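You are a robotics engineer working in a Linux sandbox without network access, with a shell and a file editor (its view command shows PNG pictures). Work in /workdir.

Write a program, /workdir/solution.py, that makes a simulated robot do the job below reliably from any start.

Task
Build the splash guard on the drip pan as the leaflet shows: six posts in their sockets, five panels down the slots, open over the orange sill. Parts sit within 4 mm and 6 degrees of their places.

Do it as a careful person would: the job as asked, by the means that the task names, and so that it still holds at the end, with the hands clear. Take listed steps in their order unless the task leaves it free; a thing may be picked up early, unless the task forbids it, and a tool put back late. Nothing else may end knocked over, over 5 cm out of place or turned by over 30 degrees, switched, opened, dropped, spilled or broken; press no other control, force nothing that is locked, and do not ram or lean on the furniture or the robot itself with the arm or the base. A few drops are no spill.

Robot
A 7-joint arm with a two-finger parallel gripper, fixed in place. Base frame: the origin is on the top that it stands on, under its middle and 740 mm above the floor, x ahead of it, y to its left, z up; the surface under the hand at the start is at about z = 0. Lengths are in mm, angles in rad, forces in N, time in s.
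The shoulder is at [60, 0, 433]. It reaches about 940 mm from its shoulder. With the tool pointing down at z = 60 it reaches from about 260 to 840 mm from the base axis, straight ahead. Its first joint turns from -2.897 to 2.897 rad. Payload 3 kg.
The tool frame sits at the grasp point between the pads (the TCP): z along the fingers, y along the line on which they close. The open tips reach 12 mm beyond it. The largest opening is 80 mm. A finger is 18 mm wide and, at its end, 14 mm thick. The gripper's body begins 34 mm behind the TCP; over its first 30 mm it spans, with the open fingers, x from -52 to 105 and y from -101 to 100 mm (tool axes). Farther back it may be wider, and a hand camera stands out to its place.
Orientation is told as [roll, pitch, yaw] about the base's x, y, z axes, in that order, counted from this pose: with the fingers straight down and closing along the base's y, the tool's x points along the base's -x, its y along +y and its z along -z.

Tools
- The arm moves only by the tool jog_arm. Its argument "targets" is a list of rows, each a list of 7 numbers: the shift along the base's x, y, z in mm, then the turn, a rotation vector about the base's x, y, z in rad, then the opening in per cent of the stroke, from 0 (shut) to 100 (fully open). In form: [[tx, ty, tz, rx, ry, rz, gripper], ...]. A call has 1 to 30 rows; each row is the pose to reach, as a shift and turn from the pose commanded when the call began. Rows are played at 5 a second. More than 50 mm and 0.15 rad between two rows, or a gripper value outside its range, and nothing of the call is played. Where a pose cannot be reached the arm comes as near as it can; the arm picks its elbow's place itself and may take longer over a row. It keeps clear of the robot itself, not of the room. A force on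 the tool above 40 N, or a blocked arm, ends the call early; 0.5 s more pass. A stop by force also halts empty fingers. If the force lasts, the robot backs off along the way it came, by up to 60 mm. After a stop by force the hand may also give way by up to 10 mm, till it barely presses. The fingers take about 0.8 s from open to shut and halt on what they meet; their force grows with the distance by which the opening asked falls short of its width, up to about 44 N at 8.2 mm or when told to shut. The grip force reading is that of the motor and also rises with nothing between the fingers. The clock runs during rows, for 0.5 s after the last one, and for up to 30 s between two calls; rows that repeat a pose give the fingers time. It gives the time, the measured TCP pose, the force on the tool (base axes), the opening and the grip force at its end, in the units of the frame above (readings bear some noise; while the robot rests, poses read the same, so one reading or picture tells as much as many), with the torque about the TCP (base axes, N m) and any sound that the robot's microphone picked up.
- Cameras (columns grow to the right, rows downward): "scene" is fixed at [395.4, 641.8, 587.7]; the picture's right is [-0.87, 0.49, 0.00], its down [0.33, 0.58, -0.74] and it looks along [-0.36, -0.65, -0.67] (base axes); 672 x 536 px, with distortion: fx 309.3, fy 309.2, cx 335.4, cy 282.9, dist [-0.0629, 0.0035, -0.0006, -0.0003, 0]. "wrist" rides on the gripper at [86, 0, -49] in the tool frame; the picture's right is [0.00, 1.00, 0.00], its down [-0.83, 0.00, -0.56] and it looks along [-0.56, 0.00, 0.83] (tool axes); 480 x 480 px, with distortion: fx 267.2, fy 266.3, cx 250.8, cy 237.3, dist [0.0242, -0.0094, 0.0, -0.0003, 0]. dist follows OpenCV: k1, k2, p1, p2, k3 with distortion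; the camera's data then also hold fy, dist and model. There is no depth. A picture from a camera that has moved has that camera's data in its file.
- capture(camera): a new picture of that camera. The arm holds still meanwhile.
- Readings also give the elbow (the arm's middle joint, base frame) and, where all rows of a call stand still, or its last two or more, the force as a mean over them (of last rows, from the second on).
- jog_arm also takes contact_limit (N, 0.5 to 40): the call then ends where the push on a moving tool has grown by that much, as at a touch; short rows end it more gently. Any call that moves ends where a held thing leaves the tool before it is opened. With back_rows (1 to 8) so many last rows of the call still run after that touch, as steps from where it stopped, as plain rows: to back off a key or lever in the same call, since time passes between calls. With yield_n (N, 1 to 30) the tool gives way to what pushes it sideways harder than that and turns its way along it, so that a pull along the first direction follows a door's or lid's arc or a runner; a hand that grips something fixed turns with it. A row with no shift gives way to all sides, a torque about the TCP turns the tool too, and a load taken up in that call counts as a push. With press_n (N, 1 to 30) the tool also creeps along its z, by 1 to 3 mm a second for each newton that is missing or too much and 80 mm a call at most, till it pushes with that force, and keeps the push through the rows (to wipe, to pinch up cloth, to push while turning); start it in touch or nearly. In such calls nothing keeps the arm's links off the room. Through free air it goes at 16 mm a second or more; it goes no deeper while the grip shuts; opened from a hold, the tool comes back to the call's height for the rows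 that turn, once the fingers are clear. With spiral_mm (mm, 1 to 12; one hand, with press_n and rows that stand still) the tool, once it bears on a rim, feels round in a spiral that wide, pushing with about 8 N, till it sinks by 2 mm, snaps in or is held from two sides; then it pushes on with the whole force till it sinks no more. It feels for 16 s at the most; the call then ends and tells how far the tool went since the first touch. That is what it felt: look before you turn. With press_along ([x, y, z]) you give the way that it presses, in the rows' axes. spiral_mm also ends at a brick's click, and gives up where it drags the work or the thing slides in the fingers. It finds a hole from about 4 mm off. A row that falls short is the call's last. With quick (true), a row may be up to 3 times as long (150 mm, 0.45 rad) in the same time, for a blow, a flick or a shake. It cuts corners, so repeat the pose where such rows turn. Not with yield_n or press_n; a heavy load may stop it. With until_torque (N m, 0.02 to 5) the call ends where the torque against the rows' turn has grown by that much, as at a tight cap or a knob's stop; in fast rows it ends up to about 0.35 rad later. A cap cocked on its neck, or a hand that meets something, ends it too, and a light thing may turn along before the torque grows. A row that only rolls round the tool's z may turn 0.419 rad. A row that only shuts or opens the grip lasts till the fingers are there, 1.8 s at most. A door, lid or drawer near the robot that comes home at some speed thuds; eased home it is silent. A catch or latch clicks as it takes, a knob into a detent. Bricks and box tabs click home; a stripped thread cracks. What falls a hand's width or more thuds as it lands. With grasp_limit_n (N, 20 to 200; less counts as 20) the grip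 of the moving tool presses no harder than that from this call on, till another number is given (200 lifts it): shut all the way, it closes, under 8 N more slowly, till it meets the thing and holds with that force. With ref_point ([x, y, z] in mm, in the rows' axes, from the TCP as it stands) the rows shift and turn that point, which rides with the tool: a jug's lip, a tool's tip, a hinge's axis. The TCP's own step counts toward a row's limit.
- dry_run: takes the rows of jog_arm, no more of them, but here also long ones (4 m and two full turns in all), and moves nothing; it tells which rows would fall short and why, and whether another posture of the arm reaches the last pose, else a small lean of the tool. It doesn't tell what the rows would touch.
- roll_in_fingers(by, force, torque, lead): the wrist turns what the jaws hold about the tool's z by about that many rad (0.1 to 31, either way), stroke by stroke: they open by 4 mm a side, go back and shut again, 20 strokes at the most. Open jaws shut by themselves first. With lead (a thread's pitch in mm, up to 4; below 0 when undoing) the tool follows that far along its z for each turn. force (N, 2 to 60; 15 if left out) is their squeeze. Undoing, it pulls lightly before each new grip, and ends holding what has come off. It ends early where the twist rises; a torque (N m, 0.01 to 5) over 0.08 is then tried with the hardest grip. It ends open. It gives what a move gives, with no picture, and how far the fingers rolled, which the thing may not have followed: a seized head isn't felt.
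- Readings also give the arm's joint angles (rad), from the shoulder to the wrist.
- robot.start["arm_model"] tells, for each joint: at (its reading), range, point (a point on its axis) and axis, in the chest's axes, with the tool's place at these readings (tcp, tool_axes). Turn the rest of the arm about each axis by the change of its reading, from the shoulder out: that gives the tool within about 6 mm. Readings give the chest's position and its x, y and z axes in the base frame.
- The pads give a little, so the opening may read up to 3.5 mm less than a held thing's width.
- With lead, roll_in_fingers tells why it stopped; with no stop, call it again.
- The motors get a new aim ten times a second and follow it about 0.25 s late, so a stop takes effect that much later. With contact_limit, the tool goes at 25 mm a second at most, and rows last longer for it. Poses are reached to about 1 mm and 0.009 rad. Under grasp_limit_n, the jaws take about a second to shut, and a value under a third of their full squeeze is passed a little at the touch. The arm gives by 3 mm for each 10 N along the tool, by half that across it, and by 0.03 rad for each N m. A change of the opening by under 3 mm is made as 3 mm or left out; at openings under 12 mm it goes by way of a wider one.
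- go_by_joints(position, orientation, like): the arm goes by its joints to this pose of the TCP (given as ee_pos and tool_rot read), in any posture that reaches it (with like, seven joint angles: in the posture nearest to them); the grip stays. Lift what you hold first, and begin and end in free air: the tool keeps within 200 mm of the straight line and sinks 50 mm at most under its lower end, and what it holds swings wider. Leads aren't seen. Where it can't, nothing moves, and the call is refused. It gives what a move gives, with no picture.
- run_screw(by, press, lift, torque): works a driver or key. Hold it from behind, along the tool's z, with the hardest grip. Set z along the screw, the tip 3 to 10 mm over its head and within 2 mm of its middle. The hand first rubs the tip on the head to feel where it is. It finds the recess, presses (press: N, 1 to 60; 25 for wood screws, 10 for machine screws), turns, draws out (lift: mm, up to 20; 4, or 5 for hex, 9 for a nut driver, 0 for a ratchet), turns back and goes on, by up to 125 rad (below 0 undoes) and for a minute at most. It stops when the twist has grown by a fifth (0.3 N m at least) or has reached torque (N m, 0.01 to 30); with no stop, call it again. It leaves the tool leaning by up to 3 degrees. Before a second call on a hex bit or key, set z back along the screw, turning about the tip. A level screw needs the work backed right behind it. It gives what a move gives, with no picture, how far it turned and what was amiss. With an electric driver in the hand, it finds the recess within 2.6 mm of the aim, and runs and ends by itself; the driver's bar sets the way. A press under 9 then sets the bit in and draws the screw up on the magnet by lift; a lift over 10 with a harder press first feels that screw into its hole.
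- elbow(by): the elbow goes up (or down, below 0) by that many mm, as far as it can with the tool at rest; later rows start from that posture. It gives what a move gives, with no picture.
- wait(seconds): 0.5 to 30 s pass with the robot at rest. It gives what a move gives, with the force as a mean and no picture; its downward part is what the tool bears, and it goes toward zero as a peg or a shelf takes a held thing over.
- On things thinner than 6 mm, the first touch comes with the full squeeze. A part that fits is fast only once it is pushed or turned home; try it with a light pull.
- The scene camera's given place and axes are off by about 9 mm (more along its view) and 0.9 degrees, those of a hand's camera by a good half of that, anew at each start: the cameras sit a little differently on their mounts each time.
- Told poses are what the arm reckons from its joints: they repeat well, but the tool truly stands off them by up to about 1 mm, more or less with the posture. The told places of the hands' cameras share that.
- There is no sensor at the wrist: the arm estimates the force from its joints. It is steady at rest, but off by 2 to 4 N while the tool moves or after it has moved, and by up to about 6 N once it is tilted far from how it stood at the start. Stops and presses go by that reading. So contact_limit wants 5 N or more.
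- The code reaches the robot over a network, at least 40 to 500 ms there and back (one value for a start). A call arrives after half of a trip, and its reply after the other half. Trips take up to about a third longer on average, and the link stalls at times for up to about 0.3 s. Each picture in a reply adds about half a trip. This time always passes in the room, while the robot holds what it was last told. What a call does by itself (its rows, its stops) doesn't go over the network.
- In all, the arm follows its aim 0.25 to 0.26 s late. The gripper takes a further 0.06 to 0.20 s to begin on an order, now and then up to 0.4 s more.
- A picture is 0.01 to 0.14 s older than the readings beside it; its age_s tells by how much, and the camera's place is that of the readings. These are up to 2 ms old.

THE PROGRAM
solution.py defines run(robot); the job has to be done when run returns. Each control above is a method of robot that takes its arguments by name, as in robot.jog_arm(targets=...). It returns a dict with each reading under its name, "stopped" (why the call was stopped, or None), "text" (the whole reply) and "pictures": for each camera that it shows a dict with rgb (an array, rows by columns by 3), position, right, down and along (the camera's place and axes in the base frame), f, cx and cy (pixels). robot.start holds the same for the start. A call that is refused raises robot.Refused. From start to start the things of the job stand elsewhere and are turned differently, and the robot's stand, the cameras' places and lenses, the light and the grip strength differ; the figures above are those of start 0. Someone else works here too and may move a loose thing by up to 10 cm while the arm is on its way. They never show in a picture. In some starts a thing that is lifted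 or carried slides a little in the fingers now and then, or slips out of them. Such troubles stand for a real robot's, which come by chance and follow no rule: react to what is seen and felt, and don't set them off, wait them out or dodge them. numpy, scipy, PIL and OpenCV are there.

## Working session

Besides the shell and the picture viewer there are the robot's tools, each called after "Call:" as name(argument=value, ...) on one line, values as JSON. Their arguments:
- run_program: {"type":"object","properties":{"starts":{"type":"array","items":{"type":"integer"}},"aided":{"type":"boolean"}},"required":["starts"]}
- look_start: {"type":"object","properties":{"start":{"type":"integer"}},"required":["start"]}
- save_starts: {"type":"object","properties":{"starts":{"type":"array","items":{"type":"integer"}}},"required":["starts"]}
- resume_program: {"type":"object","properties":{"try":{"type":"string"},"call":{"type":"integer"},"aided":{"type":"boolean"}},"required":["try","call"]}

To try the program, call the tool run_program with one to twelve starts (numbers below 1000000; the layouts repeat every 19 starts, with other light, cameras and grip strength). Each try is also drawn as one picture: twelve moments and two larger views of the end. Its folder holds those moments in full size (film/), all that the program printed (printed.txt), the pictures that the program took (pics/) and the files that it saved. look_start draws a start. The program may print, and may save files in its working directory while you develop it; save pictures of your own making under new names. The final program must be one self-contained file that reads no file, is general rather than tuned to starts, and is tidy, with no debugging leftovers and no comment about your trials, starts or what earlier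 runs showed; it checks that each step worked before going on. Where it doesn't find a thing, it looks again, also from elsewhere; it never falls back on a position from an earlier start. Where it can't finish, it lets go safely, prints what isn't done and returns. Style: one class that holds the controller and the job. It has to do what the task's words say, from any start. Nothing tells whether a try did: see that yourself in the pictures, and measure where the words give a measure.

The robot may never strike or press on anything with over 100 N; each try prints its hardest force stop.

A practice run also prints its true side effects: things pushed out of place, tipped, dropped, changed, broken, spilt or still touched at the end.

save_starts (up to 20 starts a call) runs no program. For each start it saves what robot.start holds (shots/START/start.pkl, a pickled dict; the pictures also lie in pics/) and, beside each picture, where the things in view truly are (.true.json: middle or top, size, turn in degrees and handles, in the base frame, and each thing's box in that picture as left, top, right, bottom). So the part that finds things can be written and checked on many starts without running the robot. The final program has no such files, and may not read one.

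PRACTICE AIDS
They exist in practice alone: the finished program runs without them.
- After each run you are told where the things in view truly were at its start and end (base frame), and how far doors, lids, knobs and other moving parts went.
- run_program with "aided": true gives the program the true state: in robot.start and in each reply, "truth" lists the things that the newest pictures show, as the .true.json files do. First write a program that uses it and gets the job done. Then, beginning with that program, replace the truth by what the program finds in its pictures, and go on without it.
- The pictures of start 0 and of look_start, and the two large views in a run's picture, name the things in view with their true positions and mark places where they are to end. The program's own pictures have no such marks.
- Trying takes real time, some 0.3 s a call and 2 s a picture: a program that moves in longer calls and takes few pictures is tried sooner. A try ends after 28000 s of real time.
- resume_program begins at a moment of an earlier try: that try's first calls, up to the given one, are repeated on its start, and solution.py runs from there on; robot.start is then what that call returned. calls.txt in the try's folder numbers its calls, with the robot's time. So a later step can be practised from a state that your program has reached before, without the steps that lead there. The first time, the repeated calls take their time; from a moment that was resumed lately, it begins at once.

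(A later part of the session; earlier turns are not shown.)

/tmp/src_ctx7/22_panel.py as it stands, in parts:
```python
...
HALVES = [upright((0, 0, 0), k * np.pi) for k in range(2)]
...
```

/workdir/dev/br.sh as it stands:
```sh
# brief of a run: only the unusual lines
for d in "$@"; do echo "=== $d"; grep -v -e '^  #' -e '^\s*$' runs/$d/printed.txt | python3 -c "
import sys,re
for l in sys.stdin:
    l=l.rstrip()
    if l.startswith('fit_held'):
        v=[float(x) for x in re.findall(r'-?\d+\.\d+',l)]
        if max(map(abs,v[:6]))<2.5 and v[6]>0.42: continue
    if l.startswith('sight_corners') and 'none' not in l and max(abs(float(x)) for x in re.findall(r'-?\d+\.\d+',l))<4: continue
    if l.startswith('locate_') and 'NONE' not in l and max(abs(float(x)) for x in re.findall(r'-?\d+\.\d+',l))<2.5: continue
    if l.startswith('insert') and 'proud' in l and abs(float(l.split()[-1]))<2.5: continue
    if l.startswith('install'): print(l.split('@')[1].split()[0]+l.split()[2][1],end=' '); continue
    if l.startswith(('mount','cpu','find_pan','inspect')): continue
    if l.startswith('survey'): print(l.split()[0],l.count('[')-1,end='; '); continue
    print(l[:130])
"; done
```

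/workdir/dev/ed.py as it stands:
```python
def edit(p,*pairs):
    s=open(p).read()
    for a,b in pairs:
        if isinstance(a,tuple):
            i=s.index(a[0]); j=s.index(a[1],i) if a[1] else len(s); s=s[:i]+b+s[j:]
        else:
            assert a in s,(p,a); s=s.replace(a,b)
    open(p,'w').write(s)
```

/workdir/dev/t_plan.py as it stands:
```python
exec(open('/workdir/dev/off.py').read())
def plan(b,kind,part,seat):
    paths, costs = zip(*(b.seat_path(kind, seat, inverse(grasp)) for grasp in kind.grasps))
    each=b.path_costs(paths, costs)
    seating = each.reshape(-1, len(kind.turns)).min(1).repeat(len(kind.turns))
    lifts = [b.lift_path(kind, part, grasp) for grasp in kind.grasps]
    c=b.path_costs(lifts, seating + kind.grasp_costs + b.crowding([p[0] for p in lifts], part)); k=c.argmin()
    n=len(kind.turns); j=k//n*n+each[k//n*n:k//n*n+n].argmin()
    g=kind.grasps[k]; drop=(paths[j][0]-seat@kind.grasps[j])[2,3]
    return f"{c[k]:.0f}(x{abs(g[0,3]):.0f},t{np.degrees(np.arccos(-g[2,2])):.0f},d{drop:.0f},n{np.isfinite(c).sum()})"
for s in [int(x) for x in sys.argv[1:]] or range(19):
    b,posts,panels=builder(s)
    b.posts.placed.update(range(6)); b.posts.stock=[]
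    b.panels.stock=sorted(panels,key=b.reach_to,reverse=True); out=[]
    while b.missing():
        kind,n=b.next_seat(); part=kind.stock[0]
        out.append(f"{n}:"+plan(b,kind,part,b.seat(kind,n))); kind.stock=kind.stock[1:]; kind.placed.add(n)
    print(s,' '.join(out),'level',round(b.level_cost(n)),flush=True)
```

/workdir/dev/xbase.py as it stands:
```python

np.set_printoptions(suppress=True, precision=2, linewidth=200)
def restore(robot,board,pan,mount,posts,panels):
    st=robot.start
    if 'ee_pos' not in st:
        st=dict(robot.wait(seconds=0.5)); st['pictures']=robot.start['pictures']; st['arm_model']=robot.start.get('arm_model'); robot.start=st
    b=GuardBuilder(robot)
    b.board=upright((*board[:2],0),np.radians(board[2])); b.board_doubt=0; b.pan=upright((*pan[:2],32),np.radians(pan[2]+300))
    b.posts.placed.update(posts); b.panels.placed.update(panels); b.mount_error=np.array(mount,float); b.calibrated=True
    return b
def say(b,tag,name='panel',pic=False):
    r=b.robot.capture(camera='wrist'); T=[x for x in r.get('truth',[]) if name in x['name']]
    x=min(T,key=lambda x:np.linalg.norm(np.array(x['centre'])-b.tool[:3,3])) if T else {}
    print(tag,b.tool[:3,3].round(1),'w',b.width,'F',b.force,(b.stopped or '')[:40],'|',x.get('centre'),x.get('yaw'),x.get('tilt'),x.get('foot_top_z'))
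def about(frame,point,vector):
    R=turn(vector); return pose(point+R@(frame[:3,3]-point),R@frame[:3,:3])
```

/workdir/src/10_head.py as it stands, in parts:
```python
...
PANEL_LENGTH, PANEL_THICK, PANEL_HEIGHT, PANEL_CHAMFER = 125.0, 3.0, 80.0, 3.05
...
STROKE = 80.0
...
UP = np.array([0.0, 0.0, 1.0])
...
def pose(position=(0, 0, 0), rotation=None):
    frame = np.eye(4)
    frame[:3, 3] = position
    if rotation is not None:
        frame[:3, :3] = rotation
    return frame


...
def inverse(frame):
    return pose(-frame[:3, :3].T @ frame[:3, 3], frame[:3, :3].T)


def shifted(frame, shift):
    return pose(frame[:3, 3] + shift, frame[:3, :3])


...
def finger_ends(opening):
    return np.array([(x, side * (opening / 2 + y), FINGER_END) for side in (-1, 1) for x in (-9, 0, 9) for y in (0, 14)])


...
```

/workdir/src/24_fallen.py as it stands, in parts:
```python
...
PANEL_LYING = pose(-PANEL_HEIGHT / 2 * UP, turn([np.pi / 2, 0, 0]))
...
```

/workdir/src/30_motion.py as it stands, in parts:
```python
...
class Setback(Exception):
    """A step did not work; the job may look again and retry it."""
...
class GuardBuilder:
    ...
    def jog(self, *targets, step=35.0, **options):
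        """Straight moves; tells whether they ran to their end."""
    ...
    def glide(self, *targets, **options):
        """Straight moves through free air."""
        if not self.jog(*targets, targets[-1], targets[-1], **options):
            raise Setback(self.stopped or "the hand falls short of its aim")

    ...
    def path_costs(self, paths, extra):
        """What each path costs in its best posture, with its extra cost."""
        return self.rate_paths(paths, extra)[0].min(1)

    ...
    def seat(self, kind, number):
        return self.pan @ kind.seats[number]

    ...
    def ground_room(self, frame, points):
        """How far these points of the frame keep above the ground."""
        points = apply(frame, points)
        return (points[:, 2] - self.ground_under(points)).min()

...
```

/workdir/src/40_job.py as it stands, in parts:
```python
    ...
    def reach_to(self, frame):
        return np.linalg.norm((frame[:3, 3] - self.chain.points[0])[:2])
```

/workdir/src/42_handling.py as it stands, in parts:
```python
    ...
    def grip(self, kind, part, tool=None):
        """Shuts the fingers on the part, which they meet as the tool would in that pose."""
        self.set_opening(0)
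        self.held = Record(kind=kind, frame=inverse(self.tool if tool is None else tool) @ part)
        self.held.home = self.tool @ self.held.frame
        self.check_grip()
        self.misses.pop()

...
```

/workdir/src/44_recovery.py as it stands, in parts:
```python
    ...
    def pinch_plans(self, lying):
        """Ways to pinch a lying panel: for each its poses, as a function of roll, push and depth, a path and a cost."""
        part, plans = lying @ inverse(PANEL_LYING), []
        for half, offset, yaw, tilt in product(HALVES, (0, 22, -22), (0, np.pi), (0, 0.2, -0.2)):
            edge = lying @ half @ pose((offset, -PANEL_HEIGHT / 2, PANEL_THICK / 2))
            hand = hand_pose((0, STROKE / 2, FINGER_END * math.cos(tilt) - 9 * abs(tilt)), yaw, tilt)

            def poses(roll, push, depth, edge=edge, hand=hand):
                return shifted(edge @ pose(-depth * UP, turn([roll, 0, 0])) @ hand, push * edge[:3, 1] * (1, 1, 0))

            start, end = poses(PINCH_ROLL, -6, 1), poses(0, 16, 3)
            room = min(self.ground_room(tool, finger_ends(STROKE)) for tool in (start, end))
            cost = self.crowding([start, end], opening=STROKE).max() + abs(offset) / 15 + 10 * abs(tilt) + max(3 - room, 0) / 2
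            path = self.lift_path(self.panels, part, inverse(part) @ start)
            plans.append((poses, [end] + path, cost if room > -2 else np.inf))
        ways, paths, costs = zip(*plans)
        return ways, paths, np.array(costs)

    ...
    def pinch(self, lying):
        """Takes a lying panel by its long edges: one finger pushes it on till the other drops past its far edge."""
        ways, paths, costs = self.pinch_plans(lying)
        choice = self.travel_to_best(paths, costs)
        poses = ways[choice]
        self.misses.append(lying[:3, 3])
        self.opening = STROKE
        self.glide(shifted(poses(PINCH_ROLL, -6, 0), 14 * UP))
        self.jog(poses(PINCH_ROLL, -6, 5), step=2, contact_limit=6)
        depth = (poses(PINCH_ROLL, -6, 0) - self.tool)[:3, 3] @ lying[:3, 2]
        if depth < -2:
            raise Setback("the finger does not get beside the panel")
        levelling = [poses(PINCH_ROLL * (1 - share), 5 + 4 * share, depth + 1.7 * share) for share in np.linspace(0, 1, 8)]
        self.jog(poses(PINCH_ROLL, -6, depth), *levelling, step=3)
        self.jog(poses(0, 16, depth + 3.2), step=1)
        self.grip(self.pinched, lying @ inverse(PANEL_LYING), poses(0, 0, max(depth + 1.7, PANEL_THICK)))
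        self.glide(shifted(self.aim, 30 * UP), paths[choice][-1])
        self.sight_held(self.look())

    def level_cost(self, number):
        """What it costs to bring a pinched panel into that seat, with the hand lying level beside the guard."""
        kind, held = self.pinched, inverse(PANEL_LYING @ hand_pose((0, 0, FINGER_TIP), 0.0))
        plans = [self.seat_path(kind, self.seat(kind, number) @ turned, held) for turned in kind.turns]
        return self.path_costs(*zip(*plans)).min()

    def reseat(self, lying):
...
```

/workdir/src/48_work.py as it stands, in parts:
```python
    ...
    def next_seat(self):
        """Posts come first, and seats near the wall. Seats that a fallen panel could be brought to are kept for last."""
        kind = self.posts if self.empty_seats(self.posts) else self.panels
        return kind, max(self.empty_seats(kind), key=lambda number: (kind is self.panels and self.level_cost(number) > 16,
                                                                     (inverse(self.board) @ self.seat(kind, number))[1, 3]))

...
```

Call:
resume_program(try="035_start43", call=219, aided=true)

```text
start 43: the program ran to its end; ended at 719 s after 188 calls; force stops 1, the hardest at 52 N; side effects: none; picture: runs/037_start43/film.png
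truly, at the start (base frame, mm): hexagonal drip pan middle [335.0, -185.0, 27.0], turned 97.0 degrees; slotted corner post middle [703.0, -265.0, 60.0], turned 180.0 degrees; slotted corner post middle [638.0, -265.0, 60.0], turned -155.0 degrees; slotted corner post middle [573.0, -265.0, 60.0], turned -130.0 degrees; slotted corner post middle [703.0, -355.0, 60.0], turned -105.0 degrees; slotted corner post middle [638.0, -355.0, 60.0], turned -80.0 degrees; slotted corner post middle [573.0, -355.0, 60.0], turned -55.0 degrees; guard panel middle [33.0, -215.0, 48.0], turned 180.0 degrees; guard panel middle [33.0, -263.0, 48.0], turned 180.0 degrees; guard panel middle [33.0, -311.0, 48.0], turned 180.0 degrees; guard panel middle [33.0, -359.0, 48.0], turned 180.0 degrees; guard panel middle [33.0, -407.0, 48.0], turned 180.0 degrees
truly, at the end (base frame, mm): hexagonal drip pan middle [336.0, -184.0, 27.0], turned 97.0 degrees; slotted corner post middle [444.0, -103.0, 66.0], turned 157.0 degrees; slotted corner post middle [460.0, -237.0, 66.0], turned -143.0 degrees; slotted corner post middle [353.0, -318.0, 66.0], turned 157.0 degrees; slotted corner post middle [319.0, -50.0, 66.0], turned -23.0 degrees; slotted corner post middle [211.0, -131.0, 66.0], turned 37.0 degrees; slotted corner post middle [228.0, -266.0, 66.0], turned 97.0 degrees; guard panel middle [383.0, -77.0, 72.0], turned -23.0 degrees; guard panel middle [265.0, -92.0, 72.0], turned 37.0 degrees; guard panel middle [219.0, -199.0, 72.0], turned 97.0 degrees; guard panel middle [407.0, -278.0, 72.0], turned -143.0 degrees; guard panel middle [290.0, -292.0, 72.0], turned 157.0 degrees; splash guard kit board middle [333.0, -315.0, 14.0], turned -180.0 degrees; splash guard leaflet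 middle [333.0, -583.0, 133.0], turned -180.0 degrees
```

```bash
cd /workdir && sh dev/br.sh $(ls runs | tail -1) | head -30; python3 dev/mk.py 35 33 238 drops="[('panel',4,100,-20,50)]" | tail -1
```

```text
=== 037_start43
survey_rack@8 1; ODD 19 ['heard: thud']
Setback: DEV DROP.
survey_rack@32 0; search_fallen@44 n=3 ([62.9, -269.4, 31.4], [1.0, -0.4, 13.4]) mark 1.00 truth ([62.0, -268.0, 30.0], 90, -167.0)
search_fallen@55 n=3 ([62.6, -268.7, 30.5], [0.4, -0.3, 13.3]) mark 1.00 truth ([62.0, -268.0, 30.0], 90, -167.0)
drag@66 w=0.0
survey_rack@74 0; search_fallen@84 n=3 ([42.0, -289.1, 32.2], [-0.9, 0.5, -166.9]) mark 1.00 truth ([42.0, -289.0, 30.0], 90, -167.0)
search_fallen@90 n=3 ([41.9, -289.0, 31.5], [-0.5, -0.0, -166.7]) mark 1.00 truth ([42.0, -289.0, 30.0], 90, -167.0)
Setback: the panel is not in the fingers.
survey_rack@113 0; search_fallen@123 n=3 ([51.8, -325.1, 31.5], [1.5, 0.6, 14.0]) mark 1.00 truth ([51.0, -325.0, 30.0], 90, -166.0)
search_fallen@129 n=3 ([51.5, -324.5, 31.4], [-0.5, 0.7, 14.4]) mark 1.00 truth ([51.0, -325.0, 30.0], 90, -166.0)
pinch@142 w=78.8
insert@149 proud 41.7
lower@158 press -0.7
160a The splash guard is built.
RESUME=((458.0, 13.0, -135.0),(385.0, 75.0, -54.0),[2.9399, -2.2682, -5.2148, 0.0005, 0.0035, -0.0036],[1, 2, 0, 3, 5, 4],[1, 0, 2, 3])
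```

Call:
resume_program(try="035_start33", call=238, aided=true)

```text
start 33: the program ran to its end; ended at 1772 s after 715 calls; force stops 0; side effects: guard panel0 on the floor; picture: runs/038_start33/film.png
truly, at the start (base frame, mm): hexagonal drip pan middle [384.0, 73.0, 27.0], turned -54.0 degrees; slotted corner post middle [685.0, 310.0, 60.0], turned -135.0 degrees; slotted corner post middle [639.0, 264.0, 60.0], turned -110.0 degrees; slotted corner post middle [593.0, 218.0, 60.0], turned -85.0 degrees; slotted corner post middle [748.0, 246.0, 60.0], turned -60.0 degrees; slotted corner post middle [702.0, 200.0, 60.0], turned -35.0 degrees; slotted corner post middle [656.0, 154.0, 60.0], turned -10.0 degrees; guard panel middle [175.0, -129.0, 48.0], turned -135.0 degrees; guard panel middle [209.0, -163.0, 48.0], turned -135.0 degrees; guard panel middle [243.0, -197.0, 48.0], turned -135.0 degrees; guard panel middle [277.0, -231.0, 48.0], turned -135.0 degrees; guard panel middle [311.0, -265.0, 48.0], turned -135.0 degrees; splash guard leaflet middle [647.0, -177.0, 133.0], turned -135.0 degrees; splash guard kit board middle [458.0, 13.0, 14.0], turned -135.0 degrees
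truly, at the end (base frame, mm): hexagonal drip pan middle [385.0, 75.0, 27.0], turned -54.0 degrees; slotted corner post middle [251.0, 60.0, 66.0], turned 66.0 degrees; slotted corner post middle [330.0, -49.0, 66.0], turned 126.0 degrees; slotted corner post middle [465.0, -34.0, 66.0], turned -175.0 degrees; slotted corner post middle [306.0, 184.0, 66.0], turned -114.0 degrees; slotted corner post middle [440.0, 198.0, 66.0], turned -53.0 degrees; slotted corner post middle [520.0, 89.0, 66.0], turned -114.0 degrees; guard panel middle [374.0, 191.0, 72.0], turned -174.0 degrees; guard panel middle [481.0, 143.0, 72.0], turned -54.0 degrees; guard panel middle [398.0, -41.0, 72.0], turned -174.0 degrees; guard panel middle [492.0, 28.0, 72.0], turned -114.0 degrees
```

```bash
cd /workdir && sh dev/br.sh $(ls runs | tail -1) | head -30
```

```text
=== 038_start33
survey_rack@11 1; ODD 21 ['heard: thud']
Setback: DEV DROP.
survey_rack@29 1; locate_panel@35 NONE
Setback: the panel does not stand as it seemed to.
survey_rack@44 1; locate_panel@50 NONE
Setback: the panel does not stand as it seemed to.
survey_rack@58 0; search_fallen@66 n=3 ([346.2, -231.9, 31.4], [-0.7, -0.4, -134.5]) mark 1.00 truth ([346.0, -232.0, 30.0], 90, -134.0)
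search_fallen@72 n=3 ([345.9, -232.1, 30.9], [-0.7, -0.5, 45.7]) mark 1.00 truth ([346.0, -232.0, 30.0], 90, -134.0)
fit_held@88 top [0.5, 0.4, -6.7] low [0.6, 1.0, 3.6] share 0.75 tilt 57 x -22
pinch@88 w=78.3
DRY 96 would fall short: row 2, 3 (row 2: the arm would meet the robot's body; short by 9.0 mm and 0.0 rad; no clear posture reach
ODD 99 ['heard: thud', 'stopped: the held thing left the tool; the commanded pose is now the measured one']
Setback: the held thing left the tool; the commanded pose is now the measured one.
survey_rack@106 1; search_fallen@113 n=3 ([-140.2, 378.3, 59.6], [-31.3, -18.6, 103.4]) mark 0.32 truth ([89.0, 1588.0, -738.0], 90, -141.0)
search_fallen@120 n=3 ([324.0, 25.1, 72.4], [37.5, -22.7, -72.7]) mark 0.46 truth ([89.0, 1588.0, -738.0], 90, -141.0)
search_fallen@129 n=3 ([361.6, -44.5, 73.7], [-88.5, 12.8, -0.3]) mark 0.41 truth ([89.0, 1588.0, -738.0], 90, -141.0)
search_fallen@136 n=3 ([294.1, -10.9, 86.1], [89.2, 4.0, -55.0]) mark 0.43 truth ([89.0, 1588.0, -738.0], 90, -141.0)
search_fallen@144 n=3 ([260.2, 122.8, 58.4], [-34.8, 1.2, -116.4]) mark 0.48 truth ([89.0, 1588.0, -738.0], 90, -141.0)
search_fallen@153 n=3 ([270.0, 110.2, 65.5], [76.1, -0.9, -114.8]) mark 0.46 truth ([89.0, 1588.0, -738.0], 90, -141.0)
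search_fallen@159 n=3 ([311.7, 37.7, 62.9], [36.5, 42.0, -71.6]) mark 0.41 truth ([89.0, 1588.0, -738.0], 90, -141.0)
search_fallen@167 n=3 ([699.8, 279.8, 33.0], [-5.0, -4.8, -45.9]) mark 0.26 truth ([89.0, 1588.0, -738.0], 90, -141.0)
search_fallen@174 n=3 ([622.8, 204.2, 28.0], [5.6, 1.2, -45.3]) mark 0.40 truth ([89.0, 1588.0, -738.0], 90, -141.0)
search_fallen@186 n=3 ([573.6, -76.2, 53.7], [-9.7, -59.2, 145.2]) mark 0.51 truth ([89.0, 1588.0, -738.0], 90, -141.0)
search_fallen@192 n=3 ([638.4, -18.2, 63.9], [21.9, 59.1, -6.3]) mark 0.42 truth ([89.0, 1588.0, -738.0], 90, -141.0)
search_fallen@198 n=3 ([700.1, 42.5, 64.9], [-71.9, -16.0, -136.7]) mark 0.51 truth ([89.0, 1588.0, -738.0], 90, -141.0)
search_fallen@204 n=3 ([205.6, -142.5, 20.0], [-3.1, 3.0, 138.5]) mark 0.30 truth ([89.0, 1588.0, -738.0], 90, -141.0)
search_fallen@215 n=3 ([316.3, -332.3, 54.1], [70.9, 17.7, 38.4]) mark 0.43 truth ([89.0, 1588.0, -738.0], 90, -141.0)
search_fallen@221 n=3 ([391.2, -285.6, 39.1], [49.9, -7.6, 153.0]) mark 0.31 truth ([89.0, 1588.0, -738.0], 90, -141.0)
Setback: a panel is not to be found.
```

```bash
cd /workdir && grep -E '^  #(7[3-9]|8[0-9]|9[0-9]) ' runs/038_start33/printed.txt | cut -c1-170; echo; grep -E '^  #(5[6-9]|6[0-6]|9[1-9]|10[0-6]|13[2-9]|14[0-2]) ' runs/037_start43/printed.txt | cut -c1-170
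```

```text
  #73 go_ t=520.0 p=[423.4, -68.1, 216.1] F=[0.5, -0.8, -1.4] w=30.0 q=[1.44, 0.27, -1.31, 2.74, 2.04, 0.11, -0.15] dq=0.01 
  #74 go_ t=521.9 p=[265.2, 118.9, 252.9] F=[0.4, -0.5, 0.0] w=30.0 q=[1.83, -0.19, -1.17, 2.7, 2.79, -0.54, 0.61] dq=0.02 
  #75 capture {'camera': 'wrist'}
  #76 go_ t=525.9 p=[424.0, -31.2, 257.1] F=[-0.5, 1.7, -3.3] w=30.0 q=[0.62, -0.08, -0.34, 2.83, 1.61, -0.25, 0.12] dq=0.04 
  #77 go_ t=528.6 p=[397.8, -66.4, 183.7] F=[-0.2, 0.2, -1.1] w=30.0 q=[-0.48, 0.04, 0.39, 2.93, 0.56, 0.05, -0.5] dq=0.07 
  #78 go_ t=530.9 p=[382.6, -145.6, 197.0] F=[-0.2, 0.4, -1.0] w=30.0 q=[-1.43, -0.02, 0.99, 2.93, -0.12, 0.1, -0.76] dq=0.10 
  #79 go_ t=532.8 p=[282.7, -313.4, 193.6] F=[0.6, 0.1, -1.6] w=30.0 q=[-2.16, 0.2, 0.98, 2.81, -0.82, 0.09, -0.94] dq=0.06 
  #80 go_ t=534.8 p=[324.7, -242.2, 154.3] F=[0.0, 0.7, -0.8] w=30.0 q=[-2.26, 0.68, 1.17, 2.73, -1.62, 0.55, -0.43] dq=0.06 
  #81 dry_run every row is in reach
  #82 jog t=536.5 p=[324.6, -242.2, 62.6] F=[-0.3, -1.2, -0.4] w=80.0 q=[-2.04, 0.95, 0.86, 2.57, -1.98, 0.63, -0.24] 
  #83 jog t=539.2 p=[324.7, -242.1, 44.2] F=[-0.3, -1.1, 0.1] w=80.0 q=[-2.0, 1.0, 0.82, 2.53, -2.03, 0.64, -0.22] 
  #84 jog t=542.2 p=[336.6, -253.8, 37.5] F=[-0.1, -0.7, -0.4] w=80.0 q=[-1.95, 1.02, 0.82, 2.46, -1.78, 0.68, -0.4] 
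  #85 jog t=544.5 p=[341.7, -258.9, 36.2] F=[-0.6, 0.3, -0.3] w=80.0 q=[-1.94, 1.03, 0.82, 2.44, -1.77, 0.68, -0.41] 
  #86 jog t=546.2 p=[341.7, -258.9, 36.2] F=[-0.4, 0.2, -0.2] w=78.3 q=[-1.94, 1.03, 0.82, 2.44, -1.77, 0.68, -0.41] 
  #87 jog t=548.0 p=[324.4, -242.5, 154.6] F=[0.2, -0.1, -1.7] w=78.3 q=[-2.26, 0.68, 1.17, 2.73, -1.63, 0.56, -0.43] 
  #88 capture {'camera': 'wrist'}
  #89 go_ t=550.2 p=[299.4, -234.2, 152.5] F=[-0.5, 0.5, -0.6] w=78.3 q=[-2.2, 0.5, 1.01, 2.79, -1.38, 0.27, -0.47] dq=0.02 
  #90 go_ t=551.7 p=[294.0, -247.5, 163.1] F=[0.9, -1.6, -0.9] w=78.3 q=[-1.88, 0.26, 0.73, 2.83, -1.18, 0.06, -0.51] dq=0.05 
  #91 go_ t=552.9 p=[309.0, -283.5, 215.5] F=[-0.6, 0.9, -2.4] w=78.3 q=[-1.71, 0.06, 0.58, 2.88, -1.01, -0.14, -0.53] dq=0.06 
  #92 go_ t=554.4 p=[344.8, -254.2, 285.3] F=[-0.2, -0.8, -3.5] w=78.3 q=[-1.3, -0.23, 0.3, 2.9, -1.3, -0.15, -0.84] dq=0.01 
  #93 go_ t=556.0 p=[382.5, -193.3, 370.6] F=[0.6, 1.0, -3.3] w=78.3 q=[-0.88, -0.52, 0.02, 2.93, -1.59, -0.15, -1.16] dq=0.03 
  #94 go_ t=558.6 p=[380.9, 26.0, 224.3] F=[1.6, 0.7, -2.1] w=78.3 q=[0.21, -0.17, 0.04, 2.94, -1.47, 0.65, -1.37] dq=0.03 
  #95 go_ t=561.2 p=[282.9, 144.9, 233.7] F=[2.7, 2.3, -4.3] w=78.3 q=[1.29, 0.19, 0.09, 2.94, -1.35, 1.47, -1.58] dq=0.06 
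  #96 dry_run would fall short: row 2, 3 (row 2: the arm would meet the robot's body; short by 9.0 mm and 0.0 rad; no clear posture reaches the last pose from here; it do
  #97 go_ t=563.0 p=[278.9, 136.4, 225.6] F=[1.4, 3.1, -4.5] w=78.3 q=[1.69, 0.23, -0.29, 2.95, -1.31, 1.38, -1.6] dq=0.10 
  #98 go_ t=564.2 p=[280.5, 136.9, 226.3] F=[1.3, 3.0, -4.4] w=78.3 q=[1.92, 0.25, -0.51, 2.95, -1.29, 1.33, -1.61] dq=0.07 
  #99 go_ t=566.8 p=[72.3, 484.3, 360.9] F=[1.8, 0.9, -2.4] w=17.1 q=[2.27, -0.13, -0.47, 2.56, -1.5, 1.01, -0.61] dq=0.17 the held thing left the tool; the commanded pos

  #56 go_ t=483.3 p=[27.5, -228.0, 188.6] F=[1.4, 0.9, -1.3] w=0.0 q=[0.34, 0.54, -1.68, 2.97, 0.73, 0.8, -2.24] dq=0.02 
  #57 go_ t=485.1 p=[17.7, -235.3, 180.8] F=[3.2, 2.2, -0.6] w=0.0 q=[0.23, 0.2, -1.76, 2.93, 0.03, 0.7, -2.22] dq=0.00 
  #58 go_ t=487.1 p=[27.5, -266.6, 161.8] F=[1.7, 2.0, 1.1] w=0.0 q=[0.1, -0.18, -1.84, 2.89, -0.74, 0.61, -2.16] dq=0.04 
  #59 go_ t=490.5 p=[5.7, -265.6, 200.5] F=[2.0, 2.1, -0.5] w=0.0 q=[0.01, 0.34, -1.58, 2.79, 0.24, 0.88, -1.27] dq=0.02 
  #60 go_ t=492.7 p=[63.3, -300.4, 150.5] F=[1.9, 1.9, 1.7] w=0.0 q=[-0.08, 0.83, -1.3, 2.7, 1.23, 1.12, -0.41] dq=0.05 
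  #61 dry_run every row is in reach
  #62 jog t=494.6 p=[62.8, -268.8, 74.3] F=[1.3, 2.0, -0.8] w=0.0 q=[-0.25, 0.93, -0.99, 2.68, 1.5, 1.04, -0.56] 
  #63 jog t=497.2 p=[62.5, -268.4, 45.5] F=[2.1, 0.4, 0.8] w=0.0 q=[-0.32, 1.0, -0.9, 2.63, 1.57, 1.03, -0.59] stopped in row 9: the force on the tool changed by as much 
  #64 jog t=498.4 p=[62.5, -268.5, 45.5] F=[1.6, -0.1, 0.1] w=0.0 q=[-0.32, 0.99, -0.89, 2.63, 1.57, 1.02, -0.59] stopped in row 2: the force on the tool changed by as mu
  #65 jog t=499.9 p=[41.5, -290.1, 45.6] F=[2.1, 2.1, 4.8] w=0.0 q=[-0.39, 1.03, -0.92, 2.57, 1.52, 1.05, -0.61] 
  #66 jog t=501.8 p=[41.9, -321.4, 148.6] F=[0.6, 1.1, -0.7] w=0.0 q=[-0.2, 0.86, -1.27, 2.63, 1.2, 1.14, -0.44] 
  #91 go_ t=569.2 p=[252.8, -265.3, 220.4] F=[0.2, 0.2, -1.1] w=0.0 q=[0.96, 0.89, -1.62, 2.83, 1.29, 0.95, -2.39] dq=0.02 
  #92 go_ t=571.4 p=[396.4, -70.8, 252.9] F=[0.7, 1.2, 1.3] w=0.0 q=[1.71, 1.01, -1.71, 2.79, 1.23, 1.1, -1.43] dq=0.03 
  #93 capture {'camera': 'wrist'}
  #94 go_ t=575.2 p=[244.4, -274.2, 191.2] F=[1.1, 0.9, -0.6] w=0.0 q=[0.82, 0.77, -1.48, 2.83, 1.44, 0.8, -0.7] dq=0.04 
  #95 go_ t=577.5 p=[17.4, -296.6, 153.6] F=[1.7, 1.5, -0.3] w=0.0 q=[-0.07, 0.57, -1.24, 2.88, 1.7, 0.53, 0.01] dq=0.02 
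  #96 dry_run every row is in reach
  #97 jog t=579.4 p=[18.7, -286.4, 63.6] F=[1.4, 0.7, 0.6] w=79.8 q=[-0.34, 0.89, -0.85, 2.74, 2.12, 0.69, -0.21] 
  #98 jog t=582.1 p=[18.4, -286.6, 45.0] F=[1.6, 1.7, 0.3] w=79.8 q=[-0.37, 0.95, -0.8, 2.7, 2.17, 0.72, -0.23] 
  #99 jog t=585.3 p=[22.1, -302.8, 42.6] F=[0.2, 3.8, 13.7] w=79.6 q=[-0.4, 0.95, -0.79, 2.63, 1.93, 0.66, -0.04] 
  #100 jog t=588.0 p=[22.7, -309.3, 42.0] F=[0.4, 6.9, 27.2] w=79.4 q=[-0.41, 0.96, -0.79, 2.62, 1.93, 0.66, -0.04] 
  #101 jog t=589.0 p=[23.6, -310.2, 42.9] F=[1.6, 1.5, 3.4] w=76.6 q=[-0.41, 0.95, -0.79, 2.62, 1.94, 0.67, -0.05] stopped in row 1: the force on the tool passed its limi
  #102 jog t=590.7 p=[23.1, -310.2, 215.7] F=[1.1, -0.5, 0.8] w=76.6 q=[0.32, 0.62, -1.71, 2.91, 1.15, 0.68, 0.45] 
  #103 go_ t=593.7 p=[372.9, -162.9, 322.5] F=[0.2, 0.8, 1.2] w=76.6 q=[1.56, 0.94, -1.99, 2.74, 0.95, 1.14, 1.43] dq=0.03 
  #104 capture {'camera': 'wrist'}
  #105 go_ t=596.7 p=[228.9, -256.2, 228.0] F=[3.2, 1.2, -1.3] w=76.6 q=[0.84, 0.47, -1.68, 2.72, 0.47, 0.98, 0.56] dq=0.01 
  #106 go_ t=598.9 p=[165.1, -317.4, 216.1] F=[3.8, 1.9, 0.0] w=76.6 q=[0.06, -0.02, -1.32, 2.69, -0.04, 0.81, -0.27] dq=0.05 
  #132 capture {'camera': 'wrist'}
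  #133 go_ t=665.3 p=[261.0, -269.1, 195.6] F=[1.5, 2.7, 0.4] w=76.6 q=[0.78, 0.77, -1.49, 2.75, 1.2, 0.92, -2.07] dq=0.06 
  #134 go_ t=667.8 p=[53.2, -331.7, 152.5] F=[1.6, 0.4, -1.1] w=76.6 q=[-0.18, 0.63, -1.24, 2.7, 1.22, 0.84, -2.76] dq=0.05 
  #135 dry_run every row is in reach
  #136 jog t=669.7 p=[54.0, -331.4, 61.2] F=[1.4, 1.5, 1.5] w=79.8 q=[-0.47, 0.86, -0.86, 2.56, 1.53, 0.82, -2.95] 
  #137 jog t=672.4 p=[54.1, -331.6, 46.0] F=[0.6, 1.3, 1.1] w=79.8 q=[-0.5, 0.9, -0.82, 2.54, 1.57, 0.82, -2.97] stopped in row 10: the force on the tool changed by as mu
  #138 jog t=675.5 p=[48.4, -315.6, 39.7] F=[1.2, 0.8, 1.0] w=80.0 q=[-0.52, 0.88, -0.78, 2.59, 1.81, 0.78, -3.19] 
  #139 jog t=677.8 p=[47.2, -308.9, 38.3] F=[0.0, 0.4, -0.4] w=80.0 q=[-0.51, 0.88, -0.78, 2.61, 1.83, 0.78, -3.21] 
  #140 jog t=679.1 p=[47.2, -308.9, 38.3] F=[0.1, 0.4, -0.4] w=78.8 q=[-0.51, 0.88, -0.78, 2.61, 1.83, 0.78, -3.21] 
  #141 jog t=681.0 p=[53.0, -330.8, 152.4] F=[1.1, 2.6, -1.0] w=78.8 q=[-0.21, 0.59, -1.22, 2.71, 1.19, 0.79, -2.74] 
  #142 capture {'camera': 'wrist'}
```

```bash
cd /workdir && python3 - <<'EOF'
exec(open('/workdir/dev/ed.py').read())
edit('/workdir/src/44_recovery.py',
("for half, offset, yaw, tilt in product(HALVES, (0, 22, -22), (0, np.pi), (0, 0.2, -0.2)):","for half, yaw, tilt in product(HALVES, (0, np.pi), (0, 0.2, -0.2)):"),
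("pose((offset, -PANEL_HEIGHT / 2, PANEL_THICK / 2))","pose((0, -PANEL_HEIGHT / 2, PANEL_THICK / 2))"),
(".max() + abs(offset) / 15 + 10 * abs(tilt)",".max() + 10 * abs(tilt)"),
(("        self.jog(poses(0, 16, depth + 3.2)","        self.glide(shifted(self.aim, 30 * UP), paths[choice][-1])"),
'''        self.jog(poses(0, 16, depth + 3.2), step=1)
        if self.force[2] > 18:
            raise Setback("the other finger does not get beside the panel")
        depth += 3.2 + np.clip(self.ground_room(self.aim, finger_ends(STROKE)) - 4, 0, 5)
        self.jog(poses(0, 16, depth), step=1, contact_limit=15)
        self.grip(self.pinched, lying @ inverse(PANEL_LYING), poses(0, 0, max(depth - 1.5, PANEL_THICK)))
'''),
("        return self.path_costs(*zip(*plans)).min()\n","        return self.path_costs(*zip(*plans)).min() + max(350 - self.reach_to(self.seat(kind, number)), 0) / 20\n"))
edit('/workdir/src/48_work.py',
("(kind is self.panels and self.level_cost(number) > 16,","(kind is self.panels and min(self.level_cost(number), 20),"))
EOF
(python3 dev/t_plan.py 14 2 6 1 5 0 10 4 7 12 > /tmp/a.txt & python3 dev/t_plan.py 3 8 9 11 13 15 16 17 18 > /tmp/b.txt; wait); cat /tmp/a.txt /tmp/b.txt
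```

```text
14 1:5(x0,t0,d0,n24) 0:7(x0,t0,d0,n23) 4:15(x18,t0,d0,n19) 2:8(x0,t0,d0,n15) 3:27(x59,t45,d30,n1) level 11
2 1:7(x0,t0,d0,n19) 0:11(x34,t15,d0,n13) 4:19(x34,t42,d30,n6) 3:12(x34,t15,d0,n12) 2:15(x34,t15,d0,n5) level 10
6 4:5(x0,t0,d0,n18) 0:4(x0,t0,d0,n22) 3:14(x12,t0,d0,n20) 2:11(x0,t0,d0,n15) 1:18(x34,t30,d10,n2) level 10
1 0:4(x0,t0,d0,n26) 4:10(x12,t0,d0,n25) 3:17(x12,t0,d0,n23) 2:8(x0,t0,d0,n14) 1:8(x0,t0,d0,n14) level 11
5 3:4(x0,t0,d0,n26) 4:3(x0,t0,d0,n26) 2:13(x12,t0,d0,n25) 1:20(x34,t0,d0,n10) 0:11(x0,t0,d0,n14) level 11
0 0:3(x0,t0,d0,n26) 4:5(x0,t0,d0,n24) 3:10(x0,t0,d0,n23) 1:6(x0,t0,d0,n17) 2:8(x0,t0,d0,n15) level 10
10 1:3(x0,t0,d0,n24) 0:4(x0,t0,d0,n23) 4:11(x0,t0,d0,n21) 2:6(x0,t0,d0,n13) 3:8(x0,t0,d0,n14) level 10
4 0:3(x0,t0,d0,n26) 4:5(x0,t0,d0,n25) 3:11(x0,t0,d0,n23) 1:6(x0,t0,d0,n17) 2:8(x0,t0,d0,n15) level 11
7 0:3(x0,t0,d0,n26) 4:5(x0,t0,d0,n25) 3:11(x0,t0,d0,n25) 1:6(x0,t0,d0,n17) 2:9(x0,t0,d0,n14) level 10
12 0:3(x0,t0,d0,n22) 4:5(x0,t0,d0,n21) 3:10(x0,t0,d0,n18) 1:7(x0,t0,d0,n19) 2:10(x12,t0,d0,n9) level 11
3 1:3(x0,t0,d0,n26) 0:3(x0,t0,d0,n22) 2:4(x0,t0,d0,n24) 3:6(x0,t0,d0,n19) 4:7(x0,t0,d0,n20) level 11
8 1:4(x0,t0,d0,n25) 0:4(x0,t0,d0,n24) 2:6(x0,t0,d0,n24) 3:7(x0,t0,d0,n23) 4:11(x12,t0,d0,n10) level 11
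9 2:4(x0,t0,d0,n25) 3:4(x0,t0,d0,n24) 1:7(x0,t0,d0,n25) 4:6(x0,t0,d0,n26) 0:12(x18,t0,d0,n11) level 12
11 2:4(x0,t0,d0,n24) 3:5(x0,t0,d0,n21) 1:8(x0,t0,d0,n22) 0:8(x0,t0,d0,n25) 4:11(x12,t0,d0,n11) level 12
13 4:3(x0,t0,d0,n25) 0:3(x0,t0,d0,n24) 3:8(x0,t0,d0,n24) 1:6(x0,t0,d0,n25) 2:11(x18,t0,d0,n11) level 10
15 4:4(x0,t0,d0,n25) 3:4(x0,t0,d0,n24) 2:9(x0,t0,d0,n24) 0:7(x0,t0,d0,n25) 1:11(x12,t0,d0,n11) level 11
16 4:3(x0,t0,d0,n26) 3:3(x0,t0,d0,n26) 2:8(x0,t0,d0,n25) 1:9(x0,t0,d0,n18) 0:7(x0,t0,d0,n19) level 11
17 1:3(x0,t0,d0,n25) 0:4(x0,t0,d0,n24) 2:6(x0,t0,d0,n25) 3:6(x0,t0,d0,n25) 4:11(x18,t0,d0,n11) level 11
18 3:3(x0,t0,d0,n26) 4:3(x0,t0,d0,n26) 2:5(x0,t0,d0,n25) 1:7(x0,t0,d0,n19) 0:8(x0,t0,d0,n19) level 11
```

```bash
cd /workdir; python3 dev/mk.py drops="[('post',1,100,25,15),('panel',2,100,-90,0)]"
```

```text
DROPS=[('post',1,100,25,15),('panel',2,100,-90,0)]
STOP=99
RESUME=None
```

Call:
run_program(starts=[38,49,55], aided=true)

```text
start 38: the program ran to its end; ended at 797 s after 442 calls; force stops 0; side effects: none; picture: runs/039_start38/film.png
truly, at the start (base frame, mm): hexagonal drip pan middle [407.0, -234.0, 27.0], turned -12.0 degrees; slotted corner post middle [803.0, -265.0, 60.0], turned 180.0 degrees; slotted corner post middle [738.0, -265.0, 60.0], turned -155.0 degrees; slotted corner post middle [673.0, -265.0, 60.0], turned -130.0 degrees; slotted corner post middle [803.0, -355.0, 60.0], turned -105.0 degrees; slotted corner post middle [738.0, -355.0, 60.0], turned -80.0 degrees; slotted corner post middle [673.0, -355.0, 60.0], turned -55.0 degrees; guard panel middle [133.0, -215.0, 48.0], turned 180.0 degrees; guard panel middle [133.0, -263.0, 48.0], turned 180.0 degrees; guard panel middle [133.0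, -311.0, 48.0], turned 180.0 degrees; guard panel middle [133.0, -359.0, 48.0], turned 180.0 degrees; guard panel middle [133.0, -407.0, 48.0], turned 180.0 degrees; splash guard kit board middle [433.0, -315.0, 14.0], turned 180.0 degrees
truly, at the end (base frame, mm): hexagonal drip pan middle [408.0, -233.0, 27.0], turned -12.0 degrees; slotted corner post middle [498.0, -132.0, 66.0], turned 168.0 degrees; slotted corner post middle [541.0, -261.0, 66.0], turned -132.0 degrees; slotted corner post middle [450.0, -362.0, 66.0], turned 168.0 degrees; slotted corner post middle [366.0, -105.0, 66.0], turned 108.0 degrees; slotted corner post middle [276.0, -206.0, 66.0], turned 168.0 degrees; slotted corner post middle [318.0, -334.0, 66.0], turned -132.0 degrees; guard panel middle [520.0, -197.0, 72.0], turned -72.0 degrees; guard panel middle [321.0, -156.0, 72.0], turned -132.0 degrees; guard panel middle [258.0, -430.0, 10.0], turned -149.0 degrees; guard panel middle [297.0, -270.0, 72.0], turned 108.0 degrees; guard panel middle [496.0, -311.0, 72.0], turned -132.0 degrees; splash guard leaflet middle [434.0, -586.0, 133.0], turned -179.0 degrees; splash guard kit board middle [433.0, -315.0, 14.0], turned 180.0 degrees

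start 49: the program ran to its end; ended at 1028 s after 527 calls; force stops 0; side effects: none; picture: runs/039_start49/film.png
truly, at the start (base frame, mm): hexagonal drip pan middle [529.0, 83.0, 27.0], turned -135.0 degrees; slotted corner post middle [755.0, 380.0, 60.0], turned -135.0 degrees; slotted corner post middle [709.0, 334.0, 60.0], turned -110.0 degrees; slotted corner post middle [663.0, 288.0, 60.0], turned -85.0 degrees; slotted corner post middle [819.0, 317.0, 60.0], turned -60.0 degrees; slotted corner post middle [773.0, 271.0, 60.0], turned -35.0 degrees; slotted corner post middle [727.0, 225.0, 60.0], turned -10.0 degrees; guard panel middle [246.0, -58.0, 48.0], turned -135.0 degrees; guard panel middle [280.0, -92.0, 48.0], turned -135.0 degrees; guard panel middle [314.0, -126.0, 48.0], turned -135.0 degrees; guard panel middle [348.0, -160.0, 48.0], turned -135.0 degrees; guard panel middle [382.0, -194.0, 48.0], turned -135.0 degrees; splash guard leaflet middle [718.0, -106.0, 133.0], turned -135.0 degrees; splash guard kit board middle [529.0, 83.0, 14.0], turned -135.0 degrees
truly, at the end (base frame, mm): hexagonal drip pan middle [530.0, 83.0, 27.0], turned -135.0 degrees; slotted corner post middle [660.0, 48.0, 66.0], turned -136.0 degrees; slotted corner post middle [626.0, 178.0, 66.0], turned -75.0 degrees; slotted corner post middle [660.0, 609.0, 12.0], turned 93.0 degrees; rumpled yellow t-shirt middle [877.0, 514.0, 36.0], its own corners (two of the hem, then the upper outer ends) [[934.0, 569.0, 2.0], [890.0, 511.0, 2.0], [778.0, 545.0, 1.0], [974.0, 493.0, 1.0]], the middle of its top edge [810.0, 464.0, 5.0], 19% lying open

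start 55: the program ran to its end; ended at 720 s after 387 calls; force stops 0; side effects: none; picture: runs/039_start55/film.png
truly, at the start (base frame, mm): hexagonal drip pan middle [479.0, 174.0, 27.0], turned -67.0 degrees; slotted corner post middle [755.0, 380.0, 60.0], turned -135.0 degrees; slotted corner post middle [709.0, 334.0, 60.0], turned -110.0 degrees; slotted corner post middle [663.0, 288.0, 60.0], turned -85.0 degrees; slotted corner post middle [819.0, 317.0, 60.0], turned -60.0 degrees; slotted corner post middle [773.0, 271.0, 60.0], turned -35.0 degrees; slotted corner post middle [727.0, 225.0, 60.0], turned -10.0 degrees; guard panel middle [246.0, -58.0, 48.0], turned -135.0 degrees; guard panel middle [280.0, -92.0, 48.0], turned -135.0 degrees; guard panel middle [314.0, -126.0, 48.0], turned -135.0 degrees; guard panel middle [348.0, -160.0, 48.0], turned -135.0 degrees; guard panel middle [382.0, -194.0, 48.0], turned -135.0 degrees; splash guard kit board middle [529.0, 83.0, 14.0], turned -135.0 degrees; splash guard leaflet middle [718.0, -106.0, 133.0], turned -135.0 degrees
truly, at the end (base frame, mm): hexagonal drip pan middle [480.0, 173.0, 27.0], turned -67.0 degrees; slotted corner post middle [398.0, 65.0, 66.0], turned 114.0 degrees; slotted corner post middle [614.0, 157.0, 66.0], turned -127.0 degrees; slotted corner post middle [532.0, 49.0, 66.0], turned 173.0 degrees; slotted corner post middle [561.0, 281.0, 66.0], turned -67.0 degrees; slotted corner post middle [773.0, 271.0, 60.0], turned -35.0 degrees; slotted corner post middle [345.0, 190.0, 66.0], turned 53.0 degrees; guard panel middle [246.0, -58.0, 48.0], turned -135.0 degrees; guard panel middle [280.0, -92.0, 48.0], turned -135.0 degrees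; guard panel middle [314.0, -126.0, 48.0], turned -135.0 degrees; guard panel middle [348.0, -160.0, 48.0], turned -135.0 degrees; guard panel middle [382.0, -194.0, 48.0], turned -135.0 degrees; splash guard kit board middle [529.0, 83.0, 14.0], turned -135.0 degrees; rumpled yellow t-shirt middle [877.0, 514.0, 36.0], its own corners (two of the hem, then the upper outer ends) [[934.0, 569.0, 2.0], [890.0, 511.0, 2.0], [778.0, 545.0, 1.0], [974.0, 493.0, 1.0]], the middle of its top edge [810.0, 464.0, 5.0], 19% lying open; splash guard leaflet middle [718.0, -106.0, 133.0], turned -135.0 degrees
```

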